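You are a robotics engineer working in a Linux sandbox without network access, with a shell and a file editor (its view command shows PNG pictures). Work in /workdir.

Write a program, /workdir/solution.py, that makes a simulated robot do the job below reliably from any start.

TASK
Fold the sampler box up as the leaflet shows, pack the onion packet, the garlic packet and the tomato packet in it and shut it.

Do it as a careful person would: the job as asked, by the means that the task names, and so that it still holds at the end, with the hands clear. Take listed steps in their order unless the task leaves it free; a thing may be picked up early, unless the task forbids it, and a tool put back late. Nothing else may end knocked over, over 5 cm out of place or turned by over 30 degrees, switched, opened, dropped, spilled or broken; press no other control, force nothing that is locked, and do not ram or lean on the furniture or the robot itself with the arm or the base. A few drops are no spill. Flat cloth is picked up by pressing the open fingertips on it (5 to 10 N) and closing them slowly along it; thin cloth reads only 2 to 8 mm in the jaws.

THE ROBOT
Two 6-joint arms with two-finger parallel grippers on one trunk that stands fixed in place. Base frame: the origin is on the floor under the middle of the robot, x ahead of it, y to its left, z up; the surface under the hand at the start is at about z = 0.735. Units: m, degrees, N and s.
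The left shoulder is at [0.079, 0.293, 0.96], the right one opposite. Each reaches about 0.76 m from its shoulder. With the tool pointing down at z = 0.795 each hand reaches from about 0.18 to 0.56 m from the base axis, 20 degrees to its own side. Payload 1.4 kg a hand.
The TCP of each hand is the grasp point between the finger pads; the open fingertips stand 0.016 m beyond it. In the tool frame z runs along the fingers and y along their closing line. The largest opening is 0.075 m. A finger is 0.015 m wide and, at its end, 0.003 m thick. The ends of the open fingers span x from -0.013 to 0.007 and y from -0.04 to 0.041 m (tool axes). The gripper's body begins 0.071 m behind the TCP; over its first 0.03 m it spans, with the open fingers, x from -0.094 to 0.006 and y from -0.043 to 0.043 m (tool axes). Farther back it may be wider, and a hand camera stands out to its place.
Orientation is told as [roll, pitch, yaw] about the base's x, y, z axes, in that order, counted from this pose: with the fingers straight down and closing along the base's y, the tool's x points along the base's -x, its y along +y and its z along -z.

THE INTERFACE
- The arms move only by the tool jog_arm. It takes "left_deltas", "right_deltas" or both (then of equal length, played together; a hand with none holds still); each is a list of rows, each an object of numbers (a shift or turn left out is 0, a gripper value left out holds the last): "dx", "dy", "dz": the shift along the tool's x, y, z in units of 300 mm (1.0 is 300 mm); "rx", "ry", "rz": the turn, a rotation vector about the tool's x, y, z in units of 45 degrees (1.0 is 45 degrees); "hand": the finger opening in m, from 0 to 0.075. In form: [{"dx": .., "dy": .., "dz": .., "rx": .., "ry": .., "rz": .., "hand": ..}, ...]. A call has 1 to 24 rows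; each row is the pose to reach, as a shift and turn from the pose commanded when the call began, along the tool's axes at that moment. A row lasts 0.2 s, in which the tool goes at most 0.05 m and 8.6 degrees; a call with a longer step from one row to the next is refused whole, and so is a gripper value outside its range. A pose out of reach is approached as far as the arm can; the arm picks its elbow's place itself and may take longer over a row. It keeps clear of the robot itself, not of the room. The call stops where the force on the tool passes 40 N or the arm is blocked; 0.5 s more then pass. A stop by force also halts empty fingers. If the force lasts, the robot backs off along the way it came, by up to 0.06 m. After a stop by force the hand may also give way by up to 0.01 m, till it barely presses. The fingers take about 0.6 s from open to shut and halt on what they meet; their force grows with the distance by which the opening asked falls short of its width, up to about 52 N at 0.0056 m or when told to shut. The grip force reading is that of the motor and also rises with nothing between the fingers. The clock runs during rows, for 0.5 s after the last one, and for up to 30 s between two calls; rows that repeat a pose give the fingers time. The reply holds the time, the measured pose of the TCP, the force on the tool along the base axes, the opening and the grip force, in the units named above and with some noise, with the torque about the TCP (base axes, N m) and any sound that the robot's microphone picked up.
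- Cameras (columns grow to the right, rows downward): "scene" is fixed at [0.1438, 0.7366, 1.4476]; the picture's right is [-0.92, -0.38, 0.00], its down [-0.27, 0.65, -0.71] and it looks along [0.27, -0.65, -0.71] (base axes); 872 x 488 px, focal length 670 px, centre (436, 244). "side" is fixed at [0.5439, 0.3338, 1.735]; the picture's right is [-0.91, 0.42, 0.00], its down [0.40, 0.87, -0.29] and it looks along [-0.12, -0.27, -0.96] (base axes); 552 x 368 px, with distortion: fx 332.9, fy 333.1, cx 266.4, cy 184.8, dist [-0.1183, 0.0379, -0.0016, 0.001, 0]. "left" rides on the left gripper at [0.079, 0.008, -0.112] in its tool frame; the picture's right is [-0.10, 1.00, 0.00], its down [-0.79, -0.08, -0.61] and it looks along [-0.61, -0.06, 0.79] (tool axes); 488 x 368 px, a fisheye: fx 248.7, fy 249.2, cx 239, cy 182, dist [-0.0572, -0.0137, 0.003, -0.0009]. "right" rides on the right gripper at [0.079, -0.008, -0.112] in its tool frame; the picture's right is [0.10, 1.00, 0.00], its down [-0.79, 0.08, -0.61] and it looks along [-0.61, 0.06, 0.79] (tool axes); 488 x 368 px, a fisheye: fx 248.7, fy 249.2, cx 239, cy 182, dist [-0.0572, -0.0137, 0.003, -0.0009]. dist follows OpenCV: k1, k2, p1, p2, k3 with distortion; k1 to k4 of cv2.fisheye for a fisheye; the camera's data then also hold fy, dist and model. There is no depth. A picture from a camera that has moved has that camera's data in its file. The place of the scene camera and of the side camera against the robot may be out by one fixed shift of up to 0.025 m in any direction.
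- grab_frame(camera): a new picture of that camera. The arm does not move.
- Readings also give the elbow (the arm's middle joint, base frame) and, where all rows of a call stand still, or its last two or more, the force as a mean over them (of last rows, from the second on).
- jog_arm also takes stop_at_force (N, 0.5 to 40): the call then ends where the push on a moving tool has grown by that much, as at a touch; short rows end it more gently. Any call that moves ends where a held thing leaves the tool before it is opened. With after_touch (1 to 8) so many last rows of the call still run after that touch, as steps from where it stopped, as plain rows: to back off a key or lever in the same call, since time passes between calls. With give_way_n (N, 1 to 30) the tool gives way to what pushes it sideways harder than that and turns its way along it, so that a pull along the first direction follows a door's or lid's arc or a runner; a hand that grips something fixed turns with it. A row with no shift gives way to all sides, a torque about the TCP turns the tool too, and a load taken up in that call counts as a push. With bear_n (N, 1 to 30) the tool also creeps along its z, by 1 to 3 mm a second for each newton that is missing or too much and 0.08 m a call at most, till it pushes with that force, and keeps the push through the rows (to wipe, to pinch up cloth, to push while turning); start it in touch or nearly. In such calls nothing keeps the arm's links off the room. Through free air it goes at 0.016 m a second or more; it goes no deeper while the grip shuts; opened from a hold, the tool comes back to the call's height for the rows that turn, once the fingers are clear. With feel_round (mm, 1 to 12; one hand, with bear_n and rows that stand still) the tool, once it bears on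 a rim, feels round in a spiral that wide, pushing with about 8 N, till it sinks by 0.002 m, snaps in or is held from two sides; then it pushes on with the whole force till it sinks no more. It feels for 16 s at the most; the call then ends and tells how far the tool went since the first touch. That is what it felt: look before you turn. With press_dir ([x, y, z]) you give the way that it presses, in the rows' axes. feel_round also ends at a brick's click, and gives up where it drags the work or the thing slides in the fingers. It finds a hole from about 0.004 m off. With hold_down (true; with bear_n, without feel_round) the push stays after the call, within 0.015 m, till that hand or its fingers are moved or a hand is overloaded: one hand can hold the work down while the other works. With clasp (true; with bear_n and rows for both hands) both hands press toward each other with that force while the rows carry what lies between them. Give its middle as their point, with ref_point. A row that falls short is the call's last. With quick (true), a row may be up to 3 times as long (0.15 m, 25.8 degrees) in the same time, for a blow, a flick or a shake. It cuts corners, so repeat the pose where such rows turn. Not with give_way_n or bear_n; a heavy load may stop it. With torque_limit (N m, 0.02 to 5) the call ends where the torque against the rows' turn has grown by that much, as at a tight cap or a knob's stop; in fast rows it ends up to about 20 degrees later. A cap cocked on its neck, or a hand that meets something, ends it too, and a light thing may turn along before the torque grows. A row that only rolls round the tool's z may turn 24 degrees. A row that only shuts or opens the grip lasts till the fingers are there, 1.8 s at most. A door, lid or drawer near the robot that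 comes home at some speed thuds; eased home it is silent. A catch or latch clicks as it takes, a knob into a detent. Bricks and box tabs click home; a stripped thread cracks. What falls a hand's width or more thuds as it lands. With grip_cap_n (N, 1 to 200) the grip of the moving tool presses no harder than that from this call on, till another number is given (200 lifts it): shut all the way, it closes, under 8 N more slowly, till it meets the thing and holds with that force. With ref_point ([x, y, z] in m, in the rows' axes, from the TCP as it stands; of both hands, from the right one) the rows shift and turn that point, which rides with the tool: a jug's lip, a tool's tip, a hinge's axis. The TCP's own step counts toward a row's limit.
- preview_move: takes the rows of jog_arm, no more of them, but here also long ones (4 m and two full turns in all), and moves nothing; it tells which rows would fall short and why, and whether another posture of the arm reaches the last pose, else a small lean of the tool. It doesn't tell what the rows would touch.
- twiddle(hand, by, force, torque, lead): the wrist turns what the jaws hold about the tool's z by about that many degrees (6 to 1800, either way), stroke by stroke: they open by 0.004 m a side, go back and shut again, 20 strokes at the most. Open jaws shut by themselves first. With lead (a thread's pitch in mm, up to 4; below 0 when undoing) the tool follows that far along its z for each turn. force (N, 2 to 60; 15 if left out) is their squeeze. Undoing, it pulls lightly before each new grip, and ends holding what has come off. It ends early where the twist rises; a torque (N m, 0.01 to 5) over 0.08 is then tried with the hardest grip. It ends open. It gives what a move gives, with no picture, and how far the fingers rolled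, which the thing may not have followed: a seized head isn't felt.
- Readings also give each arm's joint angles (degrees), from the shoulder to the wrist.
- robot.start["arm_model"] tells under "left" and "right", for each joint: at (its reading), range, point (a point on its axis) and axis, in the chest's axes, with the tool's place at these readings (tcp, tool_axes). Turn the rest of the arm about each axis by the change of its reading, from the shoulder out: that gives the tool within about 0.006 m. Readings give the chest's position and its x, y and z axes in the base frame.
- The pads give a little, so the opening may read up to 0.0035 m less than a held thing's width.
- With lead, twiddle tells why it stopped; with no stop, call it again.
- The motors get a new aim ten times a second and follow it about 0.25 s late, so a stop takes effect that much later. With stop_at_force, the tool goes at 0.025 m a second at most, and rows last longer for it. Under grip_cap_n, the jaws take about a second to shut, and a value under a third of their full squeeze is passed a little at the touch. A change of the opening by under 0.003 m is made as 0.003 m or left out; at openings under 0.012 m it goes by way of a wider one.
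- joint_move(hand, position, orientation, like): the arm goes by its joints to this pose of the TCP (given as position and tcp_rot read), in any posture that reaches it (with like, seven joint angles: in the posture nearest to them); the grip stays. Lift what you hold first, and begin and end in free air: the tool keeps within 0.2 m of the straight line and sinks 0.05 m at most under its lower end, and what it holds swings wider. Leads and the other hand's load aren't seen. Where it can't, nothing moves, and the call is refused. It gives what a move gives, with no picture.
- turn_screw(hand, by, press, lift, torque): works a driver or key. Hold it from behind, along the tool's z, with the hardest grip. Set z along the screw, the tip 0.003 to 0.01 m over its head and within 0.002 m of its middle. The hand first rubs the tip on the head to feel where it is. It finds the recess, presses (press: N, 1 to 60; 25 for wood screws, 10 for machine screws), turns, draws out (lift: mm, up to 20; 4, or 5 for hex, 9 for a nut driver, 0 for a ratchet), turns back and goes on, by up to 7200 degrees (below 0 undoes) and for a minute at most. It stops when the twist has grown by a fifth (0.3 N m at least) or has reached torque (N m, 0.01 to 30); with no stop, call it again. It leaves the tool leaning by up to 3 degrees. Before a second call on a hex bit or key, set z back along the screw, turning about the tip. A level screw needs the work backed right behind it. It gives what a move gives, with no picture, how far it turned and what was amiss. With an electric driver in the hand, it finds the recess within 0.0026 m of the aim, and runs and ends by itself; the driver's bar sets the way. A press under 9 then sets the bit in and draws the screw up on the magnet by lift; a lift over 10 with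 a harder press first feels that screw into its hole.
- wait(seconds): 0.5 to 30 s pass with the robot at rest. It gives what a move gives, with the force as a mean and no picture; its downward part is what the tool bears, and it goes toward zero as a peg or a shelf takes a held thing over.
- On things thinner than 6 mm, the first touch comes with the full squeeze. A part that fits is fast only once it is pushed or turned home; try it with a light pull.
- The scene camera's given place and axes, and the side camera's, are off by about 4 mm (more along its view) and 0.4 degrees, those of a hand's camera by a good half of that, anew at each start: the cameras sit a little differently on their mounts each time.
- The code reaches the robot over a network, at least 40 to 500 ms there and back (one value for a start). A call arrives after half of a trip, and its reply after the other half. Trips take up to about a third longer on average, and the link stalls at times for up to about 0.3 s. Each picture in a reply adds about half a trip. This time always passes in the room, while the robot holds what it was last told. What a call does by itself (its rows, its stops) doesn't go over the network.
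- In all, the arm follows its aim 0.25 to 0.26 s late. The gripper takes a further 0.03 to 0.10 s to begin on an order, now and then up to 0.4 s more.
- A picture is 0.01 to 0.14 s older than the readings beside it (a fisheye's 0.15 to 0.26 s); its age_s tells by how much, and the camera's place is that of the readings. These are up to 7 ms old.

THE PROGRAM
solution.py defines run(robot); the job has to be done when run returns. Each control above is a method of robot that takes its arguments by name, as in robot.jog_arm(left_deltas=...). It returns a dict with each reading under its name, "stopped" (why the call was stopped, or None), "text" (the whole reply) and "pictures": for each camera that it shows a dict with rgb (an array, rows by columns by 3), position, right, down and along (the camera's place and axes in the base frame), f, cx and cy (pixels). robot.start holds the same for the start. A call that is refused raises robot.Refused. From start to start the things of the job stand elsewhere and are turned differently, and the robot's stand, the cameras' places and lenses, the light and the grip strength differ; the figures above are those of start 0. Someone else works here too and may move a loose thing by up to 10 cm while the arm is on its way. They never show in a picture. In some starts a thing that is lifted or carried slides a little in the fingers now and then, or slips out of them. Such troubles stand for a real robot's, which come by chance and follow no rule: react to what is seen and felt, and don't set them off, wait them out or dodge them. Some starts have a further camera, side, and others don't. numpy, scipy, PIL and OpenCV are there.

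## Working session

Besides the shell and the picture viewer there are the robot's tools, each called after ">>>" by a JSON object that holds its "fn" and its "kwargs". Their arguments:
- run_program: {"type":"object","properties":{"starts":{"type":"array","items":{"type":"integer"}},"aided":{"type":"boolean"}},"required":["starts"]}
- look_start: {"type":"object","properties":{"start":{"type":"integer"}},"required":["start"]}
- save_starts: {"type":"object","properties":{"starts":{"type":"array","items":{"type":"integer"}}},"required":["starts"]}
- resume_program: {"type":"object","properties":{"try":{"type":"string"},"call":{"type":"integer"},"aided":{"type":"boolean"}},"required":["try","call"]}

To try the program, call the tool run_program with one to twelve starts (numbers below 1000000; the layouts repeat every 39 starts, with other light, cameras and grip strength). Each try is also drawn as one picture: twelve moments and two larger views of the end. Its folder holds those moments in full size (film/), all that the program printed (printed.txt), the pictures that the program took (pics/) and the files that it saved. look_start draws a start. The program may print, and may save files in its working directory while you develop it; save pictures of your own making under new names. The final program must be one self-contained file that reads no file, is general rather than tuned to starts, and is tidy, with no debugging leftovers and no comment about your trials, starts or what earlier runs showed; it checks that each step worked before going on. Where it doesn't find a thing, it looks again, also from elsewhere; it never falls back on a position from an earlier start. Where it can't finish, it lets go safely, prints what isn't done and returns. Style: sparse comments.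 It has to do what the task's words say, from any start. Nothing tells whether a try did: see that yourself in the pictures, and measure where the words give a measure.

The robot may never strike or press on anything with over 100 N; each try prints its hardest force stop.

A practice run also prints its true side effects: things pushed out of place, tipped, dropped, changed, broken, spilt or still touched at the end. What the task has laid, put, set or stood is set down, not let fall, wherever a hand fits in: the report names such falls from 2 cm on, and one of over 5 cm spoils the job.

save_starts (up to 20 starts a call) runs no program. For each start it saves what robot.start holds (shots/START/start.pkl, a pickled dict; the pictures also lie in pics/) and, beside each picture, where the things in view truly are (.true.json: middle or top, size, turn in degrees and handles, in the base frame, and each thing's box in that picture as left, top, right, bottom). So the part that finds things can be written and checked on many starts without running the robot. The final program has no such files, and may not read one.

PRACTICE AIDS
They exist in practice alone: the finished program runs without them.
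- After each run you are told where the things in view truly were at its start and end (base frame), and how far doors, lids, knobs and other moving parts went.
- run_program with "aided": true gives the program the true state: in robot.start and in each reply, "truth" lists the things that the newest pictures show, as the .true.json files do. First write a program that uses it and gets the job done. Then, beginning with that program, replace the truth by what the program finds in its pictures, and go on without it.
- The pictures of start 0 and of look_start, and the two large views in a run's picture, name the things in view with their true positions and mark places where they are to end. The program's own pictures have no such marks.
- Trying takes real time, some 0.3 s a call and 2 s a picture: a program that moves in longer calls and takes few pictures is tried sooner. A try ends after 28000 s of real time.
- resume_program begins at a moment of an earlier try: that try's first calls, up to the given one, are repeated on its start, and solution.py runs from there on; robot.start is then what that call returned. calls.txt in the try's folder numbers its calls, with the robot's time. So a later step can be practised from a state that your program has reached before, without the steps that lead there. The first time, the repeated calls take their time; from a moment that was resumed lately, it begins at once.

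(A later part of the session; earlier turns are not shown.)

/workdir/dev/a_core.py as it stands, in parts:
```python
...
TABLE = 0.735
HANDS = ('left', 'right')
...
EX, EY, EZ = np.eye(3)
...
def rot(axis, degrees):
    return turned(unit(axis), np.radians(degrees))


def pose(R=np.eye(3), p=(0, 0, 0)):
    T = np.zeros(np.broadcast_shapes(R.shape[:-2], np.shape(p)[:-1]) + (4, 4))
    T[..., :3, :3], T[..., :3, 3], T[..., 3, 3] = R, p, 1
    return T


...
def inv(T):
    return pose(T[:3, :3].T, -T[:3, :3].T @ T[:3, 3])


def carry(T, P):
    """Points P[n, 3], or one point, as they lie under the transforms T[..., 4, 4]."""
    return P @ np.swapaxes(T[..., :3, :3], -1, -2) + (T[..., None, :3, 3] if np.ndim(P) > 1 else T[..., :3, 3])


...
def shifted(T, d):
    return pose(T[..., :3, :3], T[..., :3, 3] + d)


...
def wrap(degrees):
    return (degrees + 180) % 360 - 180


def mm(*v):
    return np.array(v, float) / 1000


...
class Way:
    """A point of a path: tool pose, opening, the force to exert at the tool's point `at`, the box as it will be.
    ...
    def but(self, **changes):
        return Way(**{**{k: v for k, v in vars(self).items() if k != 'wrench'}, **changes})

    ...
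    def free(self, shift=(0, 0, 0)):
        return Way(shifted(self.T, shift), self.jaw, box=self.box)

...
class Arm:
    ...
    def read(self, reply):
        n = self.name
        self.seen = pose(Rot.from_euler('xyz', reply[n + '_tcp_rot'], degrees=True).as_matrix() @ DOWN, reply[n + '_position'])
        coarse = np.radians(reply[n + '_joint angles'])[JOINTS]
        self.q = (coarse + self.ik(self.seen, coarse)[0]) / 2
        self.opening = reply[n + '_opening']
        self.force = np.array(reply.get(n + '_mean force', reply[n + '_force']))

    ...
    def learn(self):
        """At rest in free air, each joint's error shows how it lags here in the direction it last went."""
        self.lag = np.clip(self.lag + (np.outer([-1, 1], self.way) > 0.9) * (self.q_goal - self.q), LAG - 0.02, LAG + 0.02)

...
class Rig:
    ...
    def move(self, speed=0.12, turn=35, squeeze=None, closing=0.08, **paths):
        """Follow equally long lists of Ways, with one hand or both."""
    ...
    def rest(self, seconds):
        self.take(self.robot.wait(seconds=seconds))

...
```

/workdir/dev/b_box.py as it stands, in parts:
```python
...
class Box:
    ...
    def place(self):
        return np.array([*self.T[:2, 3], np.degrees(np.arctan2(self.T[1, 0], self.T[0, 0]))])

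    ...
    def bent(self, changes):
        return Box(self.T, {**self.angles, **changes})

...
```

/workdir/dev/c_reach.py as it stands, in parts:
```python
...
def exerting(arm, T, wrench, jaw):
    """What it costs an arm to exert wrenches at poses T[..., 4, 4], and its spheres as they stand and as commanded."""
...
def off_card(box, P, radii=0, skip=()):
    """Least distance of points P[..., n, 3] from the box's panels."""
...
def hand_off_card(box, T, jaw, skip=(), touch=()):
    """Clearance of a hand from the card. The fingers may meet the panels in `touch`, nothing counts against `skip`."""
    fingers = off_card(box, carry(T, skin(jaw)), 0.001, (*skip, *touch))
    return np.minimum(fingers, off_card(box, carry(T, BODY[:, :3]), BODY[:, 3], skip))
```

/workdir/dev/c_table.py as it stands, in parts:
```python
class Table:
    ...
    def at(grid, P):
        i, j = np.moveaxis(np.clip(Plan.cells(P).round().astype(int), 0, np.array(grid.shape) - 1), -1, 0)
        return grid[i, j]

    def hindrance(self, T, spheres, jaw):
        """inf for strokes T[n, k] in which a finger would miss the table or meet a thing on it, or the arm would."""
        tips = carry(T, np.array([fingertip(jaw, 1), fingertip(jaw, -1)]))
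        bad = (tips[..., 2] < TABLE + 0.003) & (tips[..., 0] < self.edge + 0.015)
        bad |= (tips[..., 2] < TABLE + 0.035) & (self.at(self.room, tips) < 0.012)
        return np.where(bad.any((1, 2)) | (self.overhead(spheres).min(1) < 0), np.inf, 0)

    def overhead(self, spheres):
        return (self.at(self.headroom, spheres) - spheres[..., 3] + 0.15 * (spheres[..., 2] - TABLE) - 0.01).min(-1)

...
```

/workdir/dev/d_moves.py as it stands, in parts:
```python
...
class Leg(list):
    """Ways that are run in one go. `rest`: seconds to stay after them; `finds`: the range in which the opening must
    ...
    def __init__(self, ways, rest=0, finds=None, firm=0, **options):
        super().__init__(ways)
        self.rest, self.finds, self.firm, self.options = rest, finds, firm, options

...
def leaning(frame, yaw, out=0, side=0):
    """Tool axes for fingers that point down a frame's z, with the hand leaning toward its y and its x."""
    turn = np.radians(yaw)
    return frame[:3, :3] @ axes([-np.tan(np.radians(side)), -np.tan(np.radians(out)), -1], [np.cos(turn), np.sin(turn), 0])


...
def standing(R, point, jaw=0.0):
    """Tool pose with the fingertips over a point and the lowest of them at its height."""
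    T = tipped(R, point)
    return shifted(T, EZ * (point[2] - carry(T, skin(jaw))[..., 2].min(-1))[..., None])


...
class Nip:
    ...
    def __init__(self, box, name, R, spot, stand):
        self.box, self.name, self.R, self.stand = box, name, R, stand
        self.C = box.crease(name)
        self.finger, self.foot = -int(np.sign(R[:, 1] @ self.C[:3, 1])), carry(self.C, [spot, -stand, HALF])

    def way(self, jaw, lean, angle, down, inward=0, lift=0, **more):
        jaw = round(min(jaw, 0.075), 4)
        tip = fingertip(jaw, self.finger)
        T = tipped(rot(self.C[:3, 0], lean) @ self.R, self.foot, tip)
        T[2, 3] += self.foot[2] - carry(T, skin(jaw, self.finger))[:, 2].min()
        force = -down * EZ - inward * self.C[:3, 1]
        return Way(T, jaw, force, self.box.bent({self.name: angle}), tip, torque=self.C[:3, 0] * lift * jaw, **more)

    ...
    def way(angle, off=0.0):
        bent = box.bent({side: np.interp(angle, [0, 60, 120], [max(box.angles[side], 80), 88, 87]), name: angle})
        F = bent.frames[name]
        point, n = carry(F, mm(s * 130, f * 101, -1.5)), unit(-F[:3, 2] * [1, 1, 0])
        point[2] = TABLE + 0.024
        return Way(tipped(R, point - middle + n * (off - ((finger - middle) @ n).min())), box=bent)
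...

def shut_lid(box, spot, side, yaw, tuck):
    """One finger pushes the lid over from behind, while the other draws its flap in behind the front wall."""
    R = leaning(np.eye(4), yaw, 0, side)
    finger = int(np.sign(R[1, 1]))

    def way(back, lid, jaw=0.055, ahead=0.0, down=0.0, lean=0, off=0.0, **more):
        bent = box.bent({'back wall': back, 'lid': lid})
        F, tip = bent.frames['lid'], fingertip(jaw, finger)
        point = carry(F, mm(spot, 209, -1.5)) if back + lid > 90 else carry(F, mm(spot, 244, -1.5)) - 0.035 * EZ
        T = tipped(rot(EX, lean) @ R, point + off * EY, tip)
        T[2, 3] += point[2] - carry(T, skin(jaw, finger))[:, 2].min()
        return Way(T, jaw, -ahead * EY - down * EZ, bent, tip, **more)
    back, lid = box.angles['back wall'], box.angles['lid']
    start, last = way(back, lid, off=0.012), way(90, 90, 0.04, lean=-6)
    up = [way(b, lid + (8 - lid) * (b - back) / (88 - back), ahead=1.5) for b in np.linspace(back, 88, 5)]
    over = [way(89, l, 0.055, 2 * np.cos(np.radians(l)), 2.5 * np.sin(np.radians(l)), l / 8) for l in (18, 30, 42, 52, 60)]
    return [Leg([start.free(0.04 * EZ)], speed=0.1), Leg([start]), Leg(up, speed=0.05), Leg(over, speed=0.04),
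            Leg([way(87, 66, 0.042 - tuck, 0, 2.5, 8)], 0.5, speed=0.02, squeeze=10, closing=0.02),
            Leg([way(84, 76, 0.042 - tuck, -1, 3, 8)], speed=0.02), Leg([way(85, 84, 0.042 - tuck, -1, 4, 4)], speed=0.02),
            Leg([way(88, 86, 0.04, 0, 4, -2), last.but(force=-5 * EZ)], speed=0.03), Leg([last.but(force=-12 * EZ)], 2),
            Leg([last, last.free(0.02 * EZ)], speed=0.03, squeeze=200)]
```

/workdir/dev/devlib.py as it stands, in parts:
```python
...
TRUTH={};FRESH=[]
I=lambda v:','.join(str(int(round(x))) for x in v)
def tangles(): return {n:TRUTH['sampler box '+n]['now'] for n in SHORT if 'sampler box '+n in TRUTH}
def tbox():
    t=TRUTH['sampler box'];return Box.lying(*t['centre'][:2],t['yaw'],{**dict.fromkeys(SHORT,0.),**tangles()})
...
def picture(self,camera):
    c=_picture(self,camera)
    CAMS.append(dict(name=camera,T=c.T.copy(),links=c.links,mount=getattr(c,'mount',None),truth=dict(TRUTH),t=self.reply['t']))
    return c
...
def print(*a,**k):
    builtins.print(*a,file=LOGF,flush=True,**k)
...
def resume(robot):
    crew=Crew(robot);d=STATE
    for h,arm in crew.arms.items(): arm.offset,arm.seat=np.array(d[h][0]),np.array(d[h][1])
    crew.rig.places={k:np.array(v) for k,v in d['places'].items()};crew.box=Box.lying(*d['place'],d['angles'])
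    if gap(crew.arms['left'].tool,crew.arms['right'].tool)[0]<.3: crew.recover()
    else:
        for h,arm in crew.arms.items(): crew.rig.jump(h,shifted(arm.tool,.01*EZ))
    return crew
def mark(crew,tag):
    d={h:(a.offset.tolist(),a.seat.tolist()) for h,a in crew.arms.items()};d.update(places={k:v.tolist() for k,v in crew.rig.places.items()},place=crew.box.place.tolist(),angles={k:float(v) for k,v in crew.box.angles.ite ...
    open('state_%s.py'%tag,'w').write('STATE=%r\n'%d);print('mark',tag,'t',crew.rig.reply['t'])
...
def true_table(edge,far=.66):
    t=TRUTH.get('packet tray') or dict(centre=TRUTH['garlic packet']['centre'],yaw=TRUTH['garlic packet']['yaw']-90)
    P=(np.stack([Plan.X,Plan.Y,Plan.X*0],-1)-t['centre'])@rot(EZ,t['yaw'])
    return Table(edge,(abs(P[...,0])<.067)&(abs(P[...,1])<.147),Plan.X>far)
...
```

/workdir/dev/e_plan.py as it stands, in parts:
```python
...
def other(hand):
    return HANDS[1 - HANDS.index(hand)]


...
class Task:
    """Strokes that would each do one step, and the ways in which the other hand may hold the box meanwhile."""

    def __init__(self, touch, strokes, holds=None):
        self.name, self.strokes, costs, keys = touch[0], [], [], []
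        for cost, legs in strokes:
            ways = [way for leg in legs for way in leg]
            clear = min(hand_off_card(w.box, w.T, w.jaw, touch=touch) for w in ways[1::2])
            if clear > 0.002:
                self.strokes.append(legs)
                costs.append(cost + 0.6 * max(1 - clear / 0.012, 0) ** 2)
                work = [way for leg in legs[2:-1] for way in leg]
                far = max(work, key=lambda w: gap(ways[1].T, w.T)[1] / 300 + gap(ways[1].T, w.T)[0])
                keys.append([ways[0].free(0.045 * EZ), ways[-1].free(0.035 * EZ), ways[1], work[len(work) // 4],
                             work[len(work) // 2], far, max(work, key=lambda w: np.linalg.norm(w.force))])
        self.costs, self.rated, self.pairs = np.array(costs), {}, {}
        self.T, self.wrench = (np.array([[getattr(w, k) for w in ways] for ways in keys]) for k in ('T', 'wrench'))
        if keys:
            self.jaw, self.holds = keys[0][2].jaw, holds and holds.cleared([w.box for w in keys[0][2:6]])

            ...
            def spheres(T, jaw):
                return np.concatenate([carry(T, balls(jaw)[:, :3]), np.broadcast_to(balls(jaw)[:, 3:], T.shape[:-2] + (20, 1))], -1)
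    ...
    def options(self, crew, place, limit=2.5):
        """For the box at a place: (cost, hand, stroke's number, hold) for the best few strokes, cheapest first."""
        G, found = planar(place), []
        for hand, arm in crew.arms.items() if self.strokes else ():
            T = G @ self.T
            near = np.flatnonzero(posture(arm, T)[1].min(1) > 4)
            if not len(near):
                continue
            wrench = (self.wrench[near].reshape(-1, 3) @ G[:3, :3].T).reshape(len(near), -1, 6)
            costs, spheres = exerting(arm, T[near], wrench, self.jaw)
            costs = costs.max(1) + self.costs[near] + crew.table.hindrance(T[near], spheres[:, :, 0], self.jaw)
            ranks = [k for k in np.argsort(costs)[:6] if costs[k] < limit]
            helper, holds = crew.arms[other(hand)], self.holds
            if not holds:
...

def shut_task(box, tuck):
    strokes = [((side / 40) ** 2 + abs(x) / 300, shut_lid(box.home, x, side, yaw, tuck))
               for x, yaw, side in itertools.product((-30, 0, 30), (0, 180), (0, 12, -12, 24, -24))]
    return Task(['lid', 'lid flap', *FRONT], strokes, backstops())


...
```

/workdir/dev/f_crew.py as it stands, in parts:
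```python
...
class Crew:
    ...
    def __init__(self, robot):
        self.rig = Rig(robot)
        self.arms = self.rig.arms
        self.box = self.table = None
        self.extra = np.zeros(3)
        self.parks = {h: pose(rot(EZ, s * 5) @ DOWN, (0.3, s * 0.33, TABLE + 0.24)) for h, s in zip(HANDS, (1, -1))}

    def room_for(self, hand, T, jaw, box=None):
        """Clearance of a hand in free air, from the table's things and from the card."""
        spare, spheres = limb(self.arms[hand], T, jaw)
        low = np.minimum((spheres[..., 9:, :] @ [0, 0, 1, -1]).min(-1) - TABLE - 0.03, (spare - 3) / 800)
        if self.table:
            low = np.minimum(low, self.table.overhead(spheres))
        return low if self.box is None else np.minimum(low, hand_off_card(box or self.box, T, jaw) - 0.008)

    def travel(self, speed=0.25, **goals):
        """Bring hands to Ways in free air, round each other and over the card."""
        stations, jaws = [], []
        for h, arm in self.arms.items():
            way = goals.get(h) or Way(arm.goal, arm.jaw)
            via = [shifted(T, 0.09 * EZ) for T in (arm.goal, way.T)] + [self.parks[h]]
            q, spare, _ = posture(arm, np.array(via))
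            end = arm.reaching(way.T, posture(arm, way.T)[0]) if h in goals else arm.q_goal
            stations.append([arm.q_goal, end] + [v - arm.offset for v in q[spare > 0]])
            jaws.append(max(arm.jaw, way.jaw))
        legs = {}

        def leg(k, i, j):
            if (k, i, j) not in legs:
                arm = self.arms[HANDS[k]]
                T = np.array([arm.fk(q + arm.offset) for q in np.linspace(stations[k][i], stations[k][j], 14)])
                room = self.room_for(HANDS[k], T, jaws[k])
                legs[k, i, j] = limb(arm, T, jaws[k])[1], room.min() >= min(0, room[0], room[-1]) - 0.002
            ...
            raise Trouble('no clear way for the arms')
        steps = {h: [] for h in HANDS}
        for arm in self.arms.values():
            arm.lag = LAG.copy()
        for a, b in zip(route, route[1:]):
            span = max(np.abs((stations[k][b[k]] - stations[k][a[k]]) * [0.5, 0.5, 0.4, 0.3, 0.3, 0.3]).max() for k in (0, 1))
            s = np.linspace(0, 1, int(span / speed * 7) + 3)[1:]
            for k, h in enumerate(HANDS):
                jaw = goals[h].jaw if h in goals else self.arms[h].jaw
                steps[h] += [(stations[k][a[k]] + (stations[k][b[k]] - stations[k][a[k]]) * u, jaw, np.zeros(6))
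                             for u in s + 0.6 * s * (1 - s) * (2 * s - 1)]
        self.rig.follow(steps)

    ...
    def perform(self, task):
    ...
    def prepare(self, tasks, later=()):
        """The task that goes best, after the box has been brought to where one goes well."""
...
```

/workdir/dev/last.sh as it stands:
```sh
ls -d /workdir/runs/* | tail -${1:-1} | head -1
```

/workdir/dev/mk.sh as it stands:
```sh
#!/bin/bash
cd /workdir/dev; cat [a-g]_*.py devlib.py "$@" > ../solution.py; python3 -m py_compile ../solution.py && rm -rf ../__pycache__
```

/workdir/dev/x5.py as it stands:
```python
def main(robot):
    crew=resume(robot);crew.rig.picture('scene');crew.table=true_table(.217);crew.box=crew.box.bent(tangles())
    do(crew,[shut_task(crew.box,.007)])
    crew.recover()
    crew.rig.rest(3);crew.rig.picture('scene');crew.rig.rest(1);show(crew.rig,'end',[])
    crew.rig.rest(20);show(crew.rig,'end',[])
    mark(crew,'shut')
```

```bash
cd /workdir/dev; cat $(./last.sh)/log.txt
```

```text
> lid left z 21,0,-98 x -98,0,-21 hold 25,-77,15 err 5,3,0 t 1018.1 cpu 0.2
   jaw 54.5/55.0 e 0,-1,0 F 0,0,3 x 0,0,0 lag 9 LF90
   jaw 54.8/55.0 e 2,-4,3 F -6,7,-2 x 0,0,0 lag 8 LF90 B87 L9
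   jaw 56.5/55.0 e 0,18,21 F -6,9,8 x 0,0,0 lag 38 LF90 B91 L40 P89
   jaw 56.5/35.0 e 2,14,25 F 4,-6,12 x 0,0,0 lag 28 LF90 B90 L40 P89
   jaw 50.5/35.0 e 1,15,5 F -1,2,6 x 0,0,0 lag 24 LF90 B90 L60 P131
   jaw 49.0/35.0 e 2,22,20 F 4,-5,10 x 0,0,0 lag 29 LF90 B90 L59 P135
   jaw 53.5/40.0 e 2,28,38 F 0,-2,20 x 0,0,0 lag 49 LF90 B90 L58 P128
   jaw 61.5/40.0 e 2,23,24 F -2,-1,21 x 0,0,0 lag 55 LF90 B85 L76 P116
   jaw 44.2/40.0 e 3,18,22 F -3,2,6 x 0,0,0 lag 21 LF90 B90 L62 P129
! stopped in row 4 (left hand): the held thing left the tool; the commanded pose is now the measured one LS90 RS92 LB90? RB88? LF90 F89 T90 I90 B90 L58 LW87 RW90 P119
  = LS90? RS92? LB90 RB88 LF90 F89 T89 I90? B50 L41 LW86 RW89 P94 | 387,9,736,4,0
end LS90? RS92? LB90 RB88 LF90 F89 T89 I90? B50 L41 LW86 RW89 P94 | 387,9,736,4,0
end LS90? RS92? LB90 RB88 LF90 F89 T89 I90? B50 L41 LW86 RW89 P94 | 387,9,736,4,0
mark shut t 1090.0
```

```bash
cd /workdir/dev; python3 - <<'E'
s=open('d_moves.py').read()
s=s.replace("def way(back, lid, jaw=0.055,","def way(back, lid, jaw=0.07,").replace("over = [way(89, l, 0.055,","over = [way(89, l, 0.07,")
open('d_moves.py','w').write(s)
s=open('c_table.py').read()
s=s.replace("""        return np.where(bad.any((1, 2)) | (self.overhead(spheres).min(1) < 0), np.inf, 0)
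""","""        body = spheres[..., 9:19, :]
        height = body[..., 2] - body[..., 3] - TABLE
        low = (height < 0.012) | ((height < 0.04) & (self.at(self.room, body) < body[..., 3] + 0.005))
        return np.where(bad.any((1, 2)) | low.any((1, 2)) | (self.overhead(spheres).min(1) < 0), np.inf, 0)
""")
open('c_table.py','w').write(s)
E
./mk.sh x5.py s11_back.py
```

```text
(no output)
```

>>> {"fn": "resume_program", "kwargs": {"try": "052_start11", "call": 559, "aided": true}}

```text
start 11: the program ran to its end; ended at 1123 s after 60 calls; force stops 0; side effects: none; picture: runs/055_start11/film.png
truly, at the start (base frame, m): sampler box middle [0.375, 0.141, 0.736], turned -5.0 degrees; onion packet middle [0.541, -0.25, 0.751], turned 141.0 degrees; sampler box inside top [0.375, 0.142, 0.738], turned -5.0 degrees; garlic packet middle [0.47, -0.198, 0.751], turned 144.0 degrees; tomato packet middle [0.398, -0.147, 0.751], turned 147.0 degrees; sampler box front wall middle [0.367, 0.048, 0.736], turned to -0.0 degrees (shut 90.0, open 0.0); sampler box left side middle [0.255, 0.151, 0.736], turned to 0.0 degrees (shut 90.0, open 0.0); sampler box left front ear middle [0.247, 0.056, 0.736], turned to -0.0 degrees (shut 90.0, open 0.0); sampler box wall top middle [0.365, 0.021, 0.736], turned to -0.0 degrees (shut 90.0, open 0.0); sampler box inner wall middle [0.362, -0.005, 0.736], turned to 0.0 degrees (shut 90.0, open 0.0); sampler box back wall middle [0.382, 0.233, 0.736], turned to -0.0 degrees (shut 90.0, open 0.0); sampler box left back ear middle [0.263, 0.242, 0.736], turned to 0.0 degrees (shut 90.0, open 0.0); sampler box right side middle [0.494, 0.131, 0.736], turned to 0.0 degrees (shut 90.0, open 0.0); sampler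 box right front ear middle [0.486, 0.036, 0.736], turned to -0.0 degrees (shut 90.0, open 0.0); sampler box right back ear middle [0.502, 0.223, 0.736], turned to 0.0 degrees (shut 90.0, open 0.0); sampler box lid middle [0.39, 0.32, 0.736], turned to -0.0 degrees (shut 90.0, open 0.0)
truly, at the end (base frame, m): sampler box middle [0.403, 0.035, 0.736], turned -12.0 degrees; onion packet middle [0.541, -0.25, 0.751], turned 142.0 degrees; sampler box inside top [0.403, 0.037, 0.738], turned -12.0 degrees; garlic packet middle [0.469, -0.199, 0.751], turned 145.0 degrees; tomato packet middle [0.398, -0.148, 0.751], turned 148.0 degrees; sampler box left lid wing middle [0.338, 0.183, 0.831], turned to 85.6 degrees (shut 90.0, open 0.0); sampler box lid flap middle [0.437, 0.2, 0.882], turned to 83.6 degrees (shut 90.0, open 0.0); sampler box lid middle [0.432, 0.176, 0.818], turned to 11.2 degrees (shut 90.0, open 0.0); sampler box left back ear middle [0.347, 0.113, 0.76], turned to 90.4 degrees (shut 90.0, open 0.0); sampler box right lid wing middle [0.52, 0.145, 0.831], turned to 88.9 degrees (shut 90.0, open 0.0); packet tray middle [0.469, -0.199, 0.74], turned 55.0 degrees; sampler box back wall middle [0.421, 0.12, 0.752], turned to 41.2 degrees (shut 90.0, open 0.0); sampler box left side middle [0.308, 0.055, 0.76], turned to 89.7 degrees (shut 90.0, open 0.0); sampler box wall top middle [0.39, -0.03, 0.784], turned to 89.8 degrees (shut 90.0, open 0.0); sampler box right back ear middle [0.484, 0.086, 0.759], turned to 87.8 degrees (shut 90.0, open 0.0); sampler box front wall middle [0.389, -0.033, 0.76], turned to 89.4 degrees (shut 90.0, open 0.0)
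truly, parts that move: sampler box front wall turns from 90 (shut) to 0 (open) degrees: -0 at the start, -0 to 89.4 on the way, 89.4 at the end; sampler box left side turns from 90 (shut) to 0 (open) degrees: 0 at the start, 0 to 89.7 on the way, 89.7 at the end; sampler box left front ear turns from 90 (shut) to 0 (open) degrees: -0 at the start, -0 to 89.6 on the way, 89.6 at the end; sampler box wall top turns from 90 (shut) to 0 (open) degrees: -0 at the start, -0 to 89.9 on the way, 89.8 at the end; sampler box inner wall turns from 90 (shut) to 0 (open) degrees: 0 at the start, 0 to 89.3 on the way, 89.3 at the end; sampler box back wall turns from 90 (shut) to 0 (open) degrees: -0 at the start, -0 to 90.6 on the way, 41.2 at the end; sampler box left back ear turns from 90 (shut) to 0 (open) degrees: 0 at the start, 0 to 90.7 on the way, 90.4 at the end; sampler box right side turns from 90 (shut) to 0 (open) degrees: 0 at the start, 0 to 91.6 on the way, 91.5 at the end
```

```bash
cd /workdir/dev; cat $(./last.sh)/log.txt
```

```text
> left side left z 1,0,-100 x 0,100,0 hold None err 6,-1,-1 t 1021.4 cpu 0.2
  slid 9 415,125,-18 -> 407,122,-19
> left side left z 1,0,-100 x 0,100,0 hold None err 3,-2,1 t 1039.1 cpu 0.1
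  slid 9 450,125,-18 -> 445,122,-19
  planning 3 s
> lid left z 21,0,-98 x -98,0,-21 hold 25,-76,14 err 4,7,1 t 1058.4 cpu 0.2
   jaw 70.5/70.0 e -1,-1,-1 F 1,0,3 x 0,0,0 lag 12 
   jaw 70.5/70.0 e 2,-1,10 F -1,1,1 x 0,0,0 lag 8 B74 L5
   jaw 70.5/70.0 e -11,22,3 F -1,5,7 x 0,0,0 lag 33 B91 L32 P96
   jaw 59.7/35.0 e -10,16,6 F 3,0,5 x 0,0,0 lag 16 B90 L26 P110
   jaw 45.2/35.0 e -6,22,14 F 2,1,12 x 0,0,0 lag 35 B91 L31 P138
   jaw 34.3/35.0 e -5,35,28 F 0,0,3 x 0,0,0 lag 0 B90 L32 P155
! stopped in row 5 (left hand): the held thing left the tool; the commanded pose is now the measured one LS90 RS92 LB91 RB89? LF90? F89 T90 I89 B90 L32 LW86 RW89 P155
  = LS90 RS92? LB90 RB88 LF90? F89 T90 I89? B41 L11 LW86 RW89 P84 | 403,35,736,-12,0
end LS90 RS92? LB90 RB88 LF90? F89 T90 I89? B41 L11 LW86 RW89 P84 | 403,35,736,-12,0
end LS90 RS92? LB90 RB88 LF90? F89 T90 I89? B41 L11 LW86 RW89 P84 | 403,35,736,-12,0
mark shut t 1122.7
```

```bash
cd /workdir/dev; cat > tl.py <<'E'
import pickle,sys,numpy as np
from scipy.spatial.transform import Rotation as R
s,LOG,C=pickle.load(open(sys.argv[1]+'/log.pkl','rb'))
t0,t1=float(sys.argv[2]),float(sys.argv[3]);b=None
for e in LOG:
    r=e['r'];T={t['name']:t for t in r.get('truth',[])};b=T.get('sampler box',b)
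    if t0<=r['t']<=t1:
        Rb=R.from_euler('z',b['yaw'],degrees=True).as_matrix();o=[]
        for h,a in e['arms'].items():
            tip=lambda T:T[:3,3]+T[:3,2]*.016
            o.append('%s %s e%s F%s'%(h[0],((tip(a['tool'])-b['centre'])@Rb*1e3).round().astype(int),((tip(a['tool'])-tip(a['goal']))@Rb*1e3).round().astype(int),(np.array(r[h+'_force'])@Rb).round().astype(int)))
        print(r['t'],(np.array(b['centre'])*1e3).round().astype(int),b['yaw'],b['tilt'],*o)
E
python3 tl.py ../runs/055_start11 1058 1090
```

```text
1058.4 [445 122 736] -19.0 0 l [-31 209 120] e[0 0 1] F[-7 -3 -2] r [ 27 -75  74] e[-1 -1  0] F[-6 -6  2]
1060.3 [446 123 736] -18.0 0 l [-29 213  76] e[ 0 -1  2] F[ 1 -1  3] r [ 26 -69  25] e[ 0  0 -1] F[-4 -5  1]
1062.1 [447 124 736] -17.0 0 l [-25 213  76] e[ 0 -1  2] F[1 0 3] r [ 25 -70  17] e[1 1 3] F[-6 -5  4]
1063.8 [447 124 745] -17.0 7 l [-26 213  24] e[-1 -1 -1] F[1 0 3] r [ 25 -70   8] e[1 1 3] F[-6 -6  3]
1069.2 [443 118 754] -15.0 4 l [-20  58 133] e[ 6 17 10] F[-2  1 -1] r [ 26 -63  -3] e[2 2 1] F[-4 -5  2]
1070.4 [442 118 770] -17.0 15 l [-23  40 117] e[ 3 -1 10] F[-1  1  1] r [ 29 -62 -19] e[2 2 1] F[-4 -5  2]
1074.0 [425 109 744] -1.0 5 l [-21  11  86] e[-3 24  0] F[0 5 7] r [ 29 -65  -5] e[  4  -6 -11] F[-4 -4  1]
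1076.6 [425 106 742] 1.0 3 l [-17  24  89] e[-4 19  5] F[ 3 -2  5] r [ 28 -66  -5] e[  4  -9 -13] F[-4 -3  0]
1077.7 [425 106 742] 1.0 3 l [-17  24  89] e[-4 19  5] F[ 3 -2  4] r [ 28 -66  -4] e[  4  -9 -13] F[-3 -4  1]
1080.4 [423 104 741] -1.0 2 l [-11  29  87] e[ 1 23 12] F[ 2  0 12] r [ 29 -64  -5] e[  2 -10 -14] F[-4 -5  1]
1082.2 [423 104 740] -1.0 3 l [-7 35 88] e[ 7 35 25] F[0 0 3] r [ 28 -66  -4] e[  1 -11 -14] F[ 0  0 -1]
1083.8 [426 113 736] -1.0 0 l [-10  26  92] e[0 0 0] F[-2  0  3] r [ 25 -75   0] e[0 0 0] F[1 0 0]
1085.2 [425 108 752] -2.0 13 l [-12  27 112] e[ 3  0 -3] F[ 0  1 -3] r [ 27 -69 -16] e[0 0 0] F[1 0 0]
1086.6 [427 101 749] -5.0 11 l [-18  34 116] e[ 0  0 -3] F[ 1  2 -3] r [ 29 -77  17] e[ 0 -1 -6] F[ 7  3 -3]
1088.0 [406  14 736] -14.0 0 l [-24 119 129] e[ 0  0 -3] F[ 0  0 -3] r [43  4 64] e[-1  1 -3] F[ 5  4 -3]
1089.4 [406  14 736] -14.0 0 l [-24 119 129] e[ 0  0 -2] F[ 0  2 -3] r [ 47 -10  98] e[ 0  1 -3] F[-1  0 -3]
```

View /workdir/runs/055_start11/film.png

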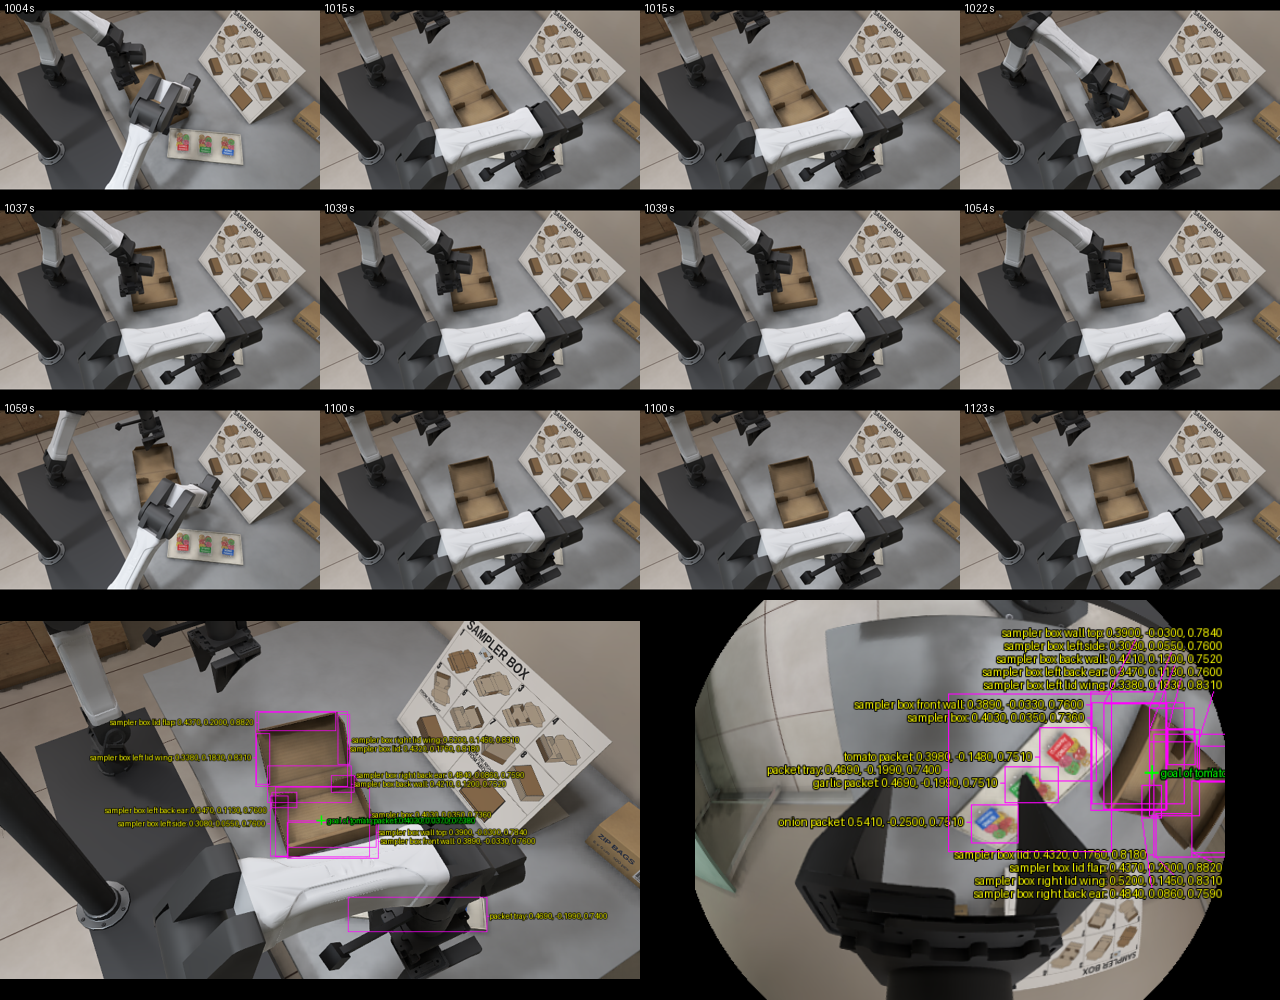

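```bash
cd /workdir/dev; python3 - <<'E'
import json,glob,cv2,numpy as np
for s in (11,4):
  t=json.load(open(glob.glob(f'../shots/{s}/pics/*scene.true.json')[0]))
  for x in (t if isinstance(t,list) else t['things']):
    if 'packet' in x['name'] or 'inside' in x['name']: print({k:v for k,v in x.items() if k not in('box',)})
ims=[]
for s in (11,4,20,26,36,28):
    a=cv2.imread(glob.glob(f'../shots/{s}/pics/*_right.png')[0]);ims.append(a)
cv2.imwrite('/tmp/m.png',np.vstack([np.hstack(ims[:3]),np.hstack(ims[3:])]))
E
```

```text
{'name': 'onion packet', 'centre': [0.541, -0.25, 0.751], 'size': [0.052, 0.088, 0.02], 'yaw': 141.0, 'tilt': 0, 'foot_top_z': [0.741, 0.761]}
{'name': 'sampler box inside', 'top': [0.375, 0.142, 0.738], 'size': [0.166, 0.101], 'yaw': -5.0}
{'name': 'garlic packet', 'centre': [0.47, -0.198, 0.751], 'size': [0.052, 0.088, 0.02], 'yaw': 144.0, 'tilt': 0, 'foot_top_z': [0.741, 0.761]}
{'name': 'tomato packet', 'centre': [0.398, -0.147, 0.751], 'size': [0.052, 0.088, 0.02], 'yaw': 147.0, 'tilt': 0, 'foot_top_z': [0.741, 0.761]}
{'name': 'onion packet', 'centre': [0.359, -0.12, 0.751], 'size': [0.052, 0.088, 0.02], 'yaw': -35.0, 'tilt': 0, 'foot_top_z': [0.741, 0.761]}
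{'name': 'sampler box inside', 'top': [0.378, 0.166, 0.738], 'size': [0.166, 0.101], 'yaw': -103.0}
{'name': 'garlic packet', 'centre': [0.433, -0.167, 0.751], 'size': [0.052, 0.088, 0.02], 'yaw': -32.0, 'tilt': 0, 'foot_top_z': [0.741, 0.761]}
{'name': 'tomato packet', 'centre': [0.508, -0.213, 0.751], 'size': [0.052, 0.088, 0.02], 'yaw': -29.0, 'tilt': 0, 'foot_top_z': [0.741, 0.761]}
{'name': 'packet tray', 'centre': [0.433, -0.167, 0.74], 'size': [0.13, 0.29, 0.01], 'yaw': -122.0, 'tilt': 0, 'foot_top_z': [0.735, 0.745]}
```

View /tmp/m.png

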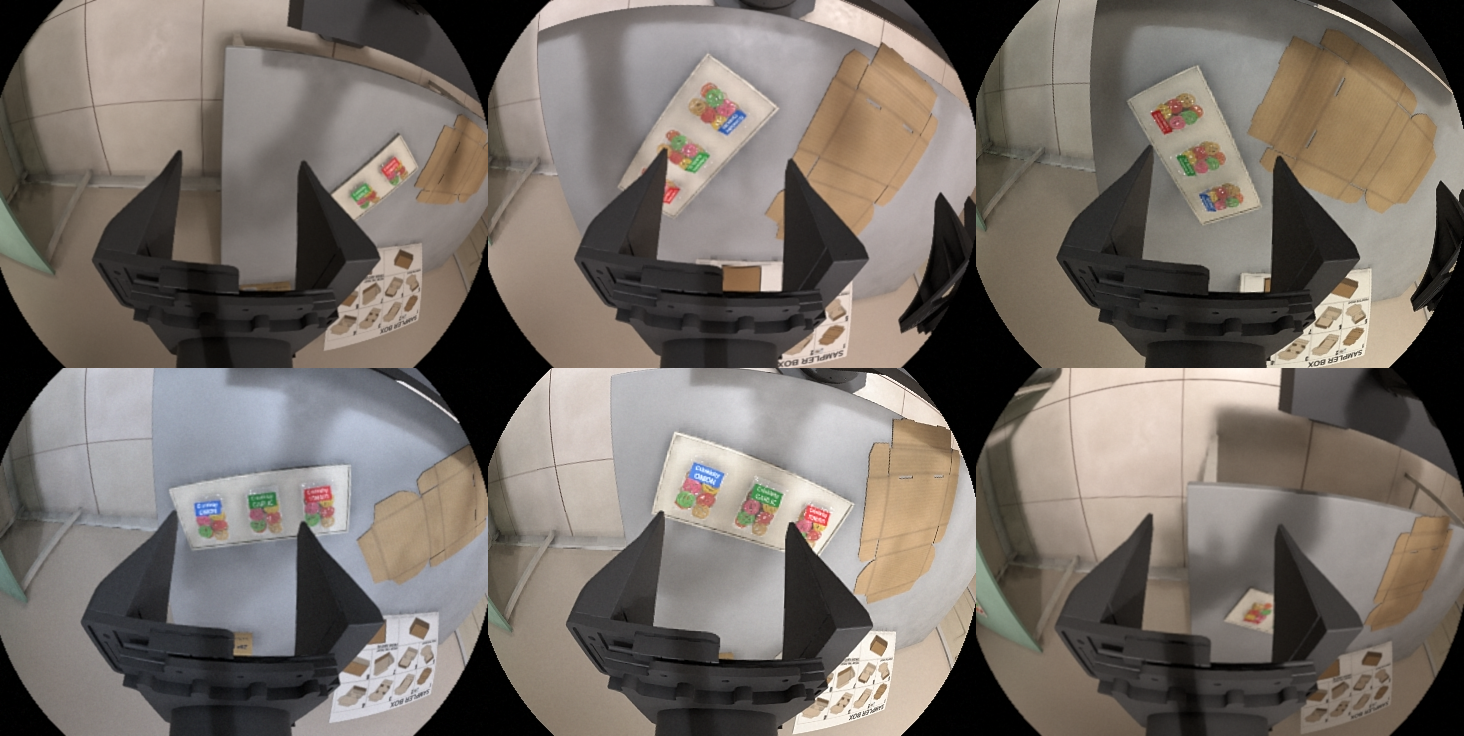

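```bash
cd /workdir/dev; python3 - <<'E'
s=open('a_core.py').read()
s=s.replace("return Way(shifted(self.T, shift), self.jaw, box=self.box)","return Way(shifted(self.T, shift), self.jaw, box=self.box, order=self.order)")
open('a_core.py','w').write(s)
s=open('d_moves.py').read()
s=s.replace("def shut_lid(",'''def taking(yaw, tilt):
    """Tool pose on a packet, in axes at the middle of its underside with x across it."""
    return standing(rot(EX, tilt) @ leaning(np.eye(4), yaw), mm(0, 0, 9), 0.052)


def lay_packet(box, grip, yaw, slot):
    def way(x, z, **more):
        return Way(pose(rot(EZ, yaw), mm(x, 8, 3 + z) + TABLE * EZ) @ grip, 0.052, box=box, order=0, **more)
    entry, x = slot
    loose = way(x - np.sign(x), -1).but(jaw=0.058, order=None)
    return [Leg([way(entry, 58)], speed=0.08), Leg([way(entry, 25)]), Leg([way(entry, 5), way(x, 3), way(x, -1)], speed=0.03),
            Leg([loose, loose, loose.free(0.048 * EZ)], speed=0.04)]


def shut_lid(''')
open('d_moves.py','w').write(s)
s=open('e_plan.py').read()
s=s.replace("""    def __init__(self, touch, strokes, holds=None):
        self.name, self.strokes, costs, keys = touch[0], [], [], []
""","""    def __init__(self, touch, strokes, holds=None, hands=HANDS):
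        self.name, self.hands, self.strokes, costs, keys = touch[0], hands, [], [], []
""").replace("""        for hand, arm in crew.arms.items() if self.strokes else ():
            T = G @ self.T
""","""        for hand in self.hands if self.strokes else ():
            arm, T = crew.arms[hand], G @ self.T
""")
s=s.replace("def shut_task(",'''def pack_tasks(crew, packet, slot):
    """For each good grip on a packet, the task of laying it in the box."""
    tasks = []
    for (hand, arm), yaw, tilt in itertools.product(crew.arms.items(), (90, 270), (0, 14, -14, 28, -28)):
        grip = taking(yaw, tilt)
        T = np.array([shifted(packet @ grip, z * EZ) for z in (0, 0.09)])
        cost = exerting(arm, T, np.zeros(6), 0.075)[0].max() + (tilt / 40) ** 2
        if cost < 1.8 and hand_off_card(crew.box, T[0], 0.075) > 0:
            strokes = [(cost / 2, lay_packet(crew.box.home, grip, turn, slot)) for turn in (0, 180)]
            tasks.append(Task(['floor', 'left side', 'right side'], strokes, hands=[hand]))
            tasks[-1].grip = grip
    return tasks


def shut_task(''')
open('e_plan.py','w').write(s)
s=open('f_crew.py').read()
s=s.replace("jaws.append(max(arm.jaw, way.jaw))","jaws.append(max(arm.opening, way.jaw))").replace("jaw = goals[h].jaw if h in goals","jaw = goals[h].grip if h in goals")
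s=s.replace("""        return low if self.box is None else np.minimum(low, hand_off_card(box or self.box, T, jaw) - 0.008)
""","""        if hand == self.laden:
            low = np.minimum(low, off_card(self.box, carry(T, mm(0, 0, 16)[None]), 0.06))
        return low if self.box is None else np.minimum(low, hand_off_card(self.box, T, jaw) - 0.008)
""").replace("def room_for(self, hand, T, jaw, box=None)","def room_for(self, hand, T, jaw)").replace("self.box = self.table = None","self.box = self.table = self.laden = None")
open('f_crew.py','w').write(s)
E
cat >> devlib.py <<'E'
def tpacket(n):
    t=TRUTH[n+' packet'];return pose(rot(EZ,t['yaw']),np.array(t['centre'])-.01*EZ)
def pack(crew):
    for n,slot in zip(('onion','garlic','tomato'),((-55,-57),(10,-1),(58,57))):
        task=crew.prepare(pack_tasks(crew,tpacket(n),slot));hand=task.hands[0];rig=crew.rig
        w=Way(tpacket(n)@task.grip,.072)
        crew.travel(**{hand:w.free(.07*EZ),other(hand):Way(crew.parks[other(hand)],.075)})
        rig.picture(hand);rig.move(.08,**{hand:[w.free(.03*EZ)]});crew.arms[hand].learn();rig.move(.05,**{hand:[w]})
        g=w.but(jaw=.052,order=0);rig.move(squeeze=10,**{hand:[g]});rig.rest(.5);print(n,'open',crew.arms[hand].opening,rig.reply[hand+'_grip_force'])
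        rig.move(.08,**{hand:[g.free(.09*EZ)]});crew.laden=hand
        print('  held',I(carry(inv(crew.arms[hand].tool),tpacket(n)[:3,3])*1e3),'want',I(inv(task.grip)[:3,3]*1e3),TRUTH[n+' packet']['tilt'])
        crew.perform(task);crew.laden=None
        for m in ('onion','garlic','tomato'): print('   ',m,I(carry(inv(tbox().T),tpacket(m)[:3,3])*1e3),wrap(TRUTH[m+' packet']['yaw']-tbox().place[2]),TRUTH[m+' packet']['tilt'],end='')
        print()
E
cat > x5.py <<'E'
def main(robot):
    crew=resume(robot);crew.rig.picture('scene');crew.table=true_table(.217);crew.box=crew.box.bent(tangles())
    pack(crew);crew.rig.picture('scene')
    mark(crew,'pack')
E
./mk.sh x5.py s11_back.py
```

```text
(no output)
```

>>> {"fn": "resume_program", "kwargs": {"try": "052_start11", "call": 559, "aided": true}}

```text
start 11: the program ran to its end; ended at 1089 s after 55 calls; force stops 0; side effects: none; picture: runs/056_start11/film.png
truly, at the start (base frame, m): sampler box middle [0.375, 0.141, 0.736], turned -5.0 degrees; onion packet middle [0.541, -0.25, 0.751], turned 141.0 degrees; sampler box inside top [0.375, 0.142, 0.738], turned -5.0 degrees; garlic packet middle [0.47, -0.198, 0.751], turned 144.0 degrees; tomato packet middle [0.398, -0.147, 0.751], turned 147.0 degrees; sampler box front wall middle [0.367, 0.048, 0.736], turned to -0.0 degrees (shut 90.0, open 0.0); sampler box left side middle [0.255, 0.151, 0.736], turned to 0.0 degrees (shut 90.0, open 0.0); sampler box left front ear middle [0.247, 0.056, 0.736], turned to -0.0 degrees (shut 90.0, open 0.0); sampler box wall top middle [0.365, 0.021, 0.736], turned to -0.0 degrees (shut 90.0, open 0.0); sampler box inner wall middle [0.362, -0.005, 0.736], turned to 0.0 degrees (shut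 90.0, open 0.0); sampler box back wall middle [0.382, 0.233, 0.736], turned to -0.0 degrees (shut 90.0, open 0.0); sampler box left back ear middle [0.263, 0.242, 0.736], turned to 0.0 degrees (shut 90.0, open 0.0); sampler box right side middle [0.494, 0.131, 0.736], turned to 0.0 degrees (shut 90.0, open 0.0); sampler box right front ear middle [0.486, 0.036, 0.736], turned to -0.0 degrees (shut 90.0, open 0.0); sampler box right back ear middle [0.502, 0.223, 0.736], turned to 0.0 degrees (shut 90.0, open 0.0); sampler box lid middle [0.39, 0.32, 0.736], turned to -0.0 degrees (shut 90.0, open 0.0)
truly, at the end (base frame, m): sampler box middle [0.393, 0.019, 0.736], turned -1.0 degrees; onion packet middle [0.328, 0.025, 0.748], turned -179.0 degrees; sampler box inside top [0.393, 0.021, 0.738], turned -1.0 degrees; garlic packet middle [0.386, 0.027, 0.748], turned 176.0 degrees; tomato packet middle [0.448, 0.029, 0.748], turned 177.0 degrees; sampler box right side middle [0.489, 0.018, 0.76], turned to 91.0 degrees (shut 90.0, open 0.0); sampler box wall top middle [0.392, -0.047, 0.784], turned to 89.8 degrees (shut 90.0, open 0.0); sampler box right back ear middle [0.463, 0.085, 0.759], turned to 87.6 degrees (shut 90.0, open 0.0); sampler box inner wall middle [0.392, -0.043, 0.76], turned to 89.3 degrees (shut 90.0, open 0.0); sampler box front wall middle [0.392, -0.05, 0.76], turned to 89.4 degrees (shut 90.0, open 0.0); sampler box back wall middle [0.393, 0.11, 0.746], turned to 23.2 degrees (shut 90.0, open 0.0); sampler box left back ear middle [0.323, 0.085, 0.76], turned to 90.5 degrees (shut 90.0, open 0.0); sampler box left side middle [0.296, 0.02, 0.76], turned to 89.7 degrees (shut 90.0, open 0.0); sampler box right lid wing middle [0.486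, 0.185, 0.797], turned to 89.0 degrees (shut 90.0, open 0.0); sampler box lid middle [0.394, 0.19, 0.78], turned to -0.4 degrees (shut 90.0, open 0.0); sampler box lid flap middle [0.395, 0.241, 0.822], turned to 93.4 degrees (shut 90.0, open 0.0)
truly, parts that move: sampler box front wall turns from 90 (shut) to 0 (open) degrees: -0 at the start, -0 to 89.4 on the way, 89.4 at the end; sampler box left side turns from 90 (shut) to 0 (open) degrees: 0 at the start, 0 to 89.7 on the way, 89.7 at the end; sampler box left front ear turns from 90 (shut) to 0 (open) degrees: -0 at the start, -0 to -0 on the way, -0 at the end; sampler box wall top turns from 90 (shut) to 0 (open) degrees: -0 at the start, -0 to 89.9 on the way, 89.8 at the end; sampler box inner wall turns from 90 (shut) to 0 (open) degrees: 0 at the start, 0 to 89.3 on the way, 89.3 at the end; sampler box back wall turns from 90 (shut) to 0 (open) degrees: -0 at the start, -0 to 23.3 on the way, 23.2 at the end; sampler box left back ear turns from 90 (shut) to 0 (open) degrees: 0 at the start, 0 to 90.5 on the way, 90.5 at the end; sampler box right side turns from 90 (shut) to 0 (open) degrees: 0 at the start, 0 to 91.6 on the way, 91 at the end
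```

```bash
cd /workdir/dev; cat $(./last.sh)/log.txt
```

```text
onion open 0.051 13.3
  held 4,0,28 want 3,0,26 0
> floor right z 0,24,-97 x 0,-97,-24 hold None err 4,3,0 t 1030.6 cpu 0.2
   jaw 51.0/52.0 e 0,0,0 F 0,1,2 x 0,0,0 lag 11 
   jaw 51.0/52.0 e 1,0,6 F 1,0,4 x 0,0,0 lag 17 
   jaw 58.0/58.0 e 1,0,-3 F -1,-1,-3 x 0,0,0 lag 17 
    onion -54,6,2 179.99999999999898 0    garlic 84,-218,5 145.99999999999898 0    tomato 12,-168,5 148.99999999999898 0
garlic open 0.051 12.5
  held 3,2,28 want 3,0,26 0
> floor right z 0,24,-97 x 0,-97,-24 hold None err 3,2,0 t 1054.6 cpu 0.2
   jaw 51.0/52.0 e -1,1,0 F -1,0,2 x 0,0,0 lag 12 
   jaw 51.0/52.0 e 7,0,5 F 5,4,6 x 0,0,0 lag 18 
   jaw 58.0/58.0 e 2,-2,-4 F 0,0,-3 x 0,0,0 lag 17 
    onion -56,6,2 177.99999999999898 0    garlic 6,6,2 177.99999999999898 0    tomato 12,-168,5 148.99999999999898 0
tomato open 0.0512 12.8
  held 7,3,28 want 6,0,27 0
> floor right z 0,47,-88 x 0,-88,-47 hold None err 2,2,0 t 1079.7 cpu 0.2
   jaw 51.2/52.0 e -2,1,-1 F 1,0,2 x 0,0,0 lag 13 
   jaw 51.0/52.0 e 1,4,7 F 1,-1,5 x 0,0,0 lag 21 
   jaw 58.0/58.0 e -1,1,-4 F 0,0,-3 x 0,0,0 lag 19 
    onion -65,5,2 -178.000000000001 0    garlic -7,8,2 176.99999999999898 0    tomato 55,11,2 177.99999999999898 0
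mark pack t 1089.2
```

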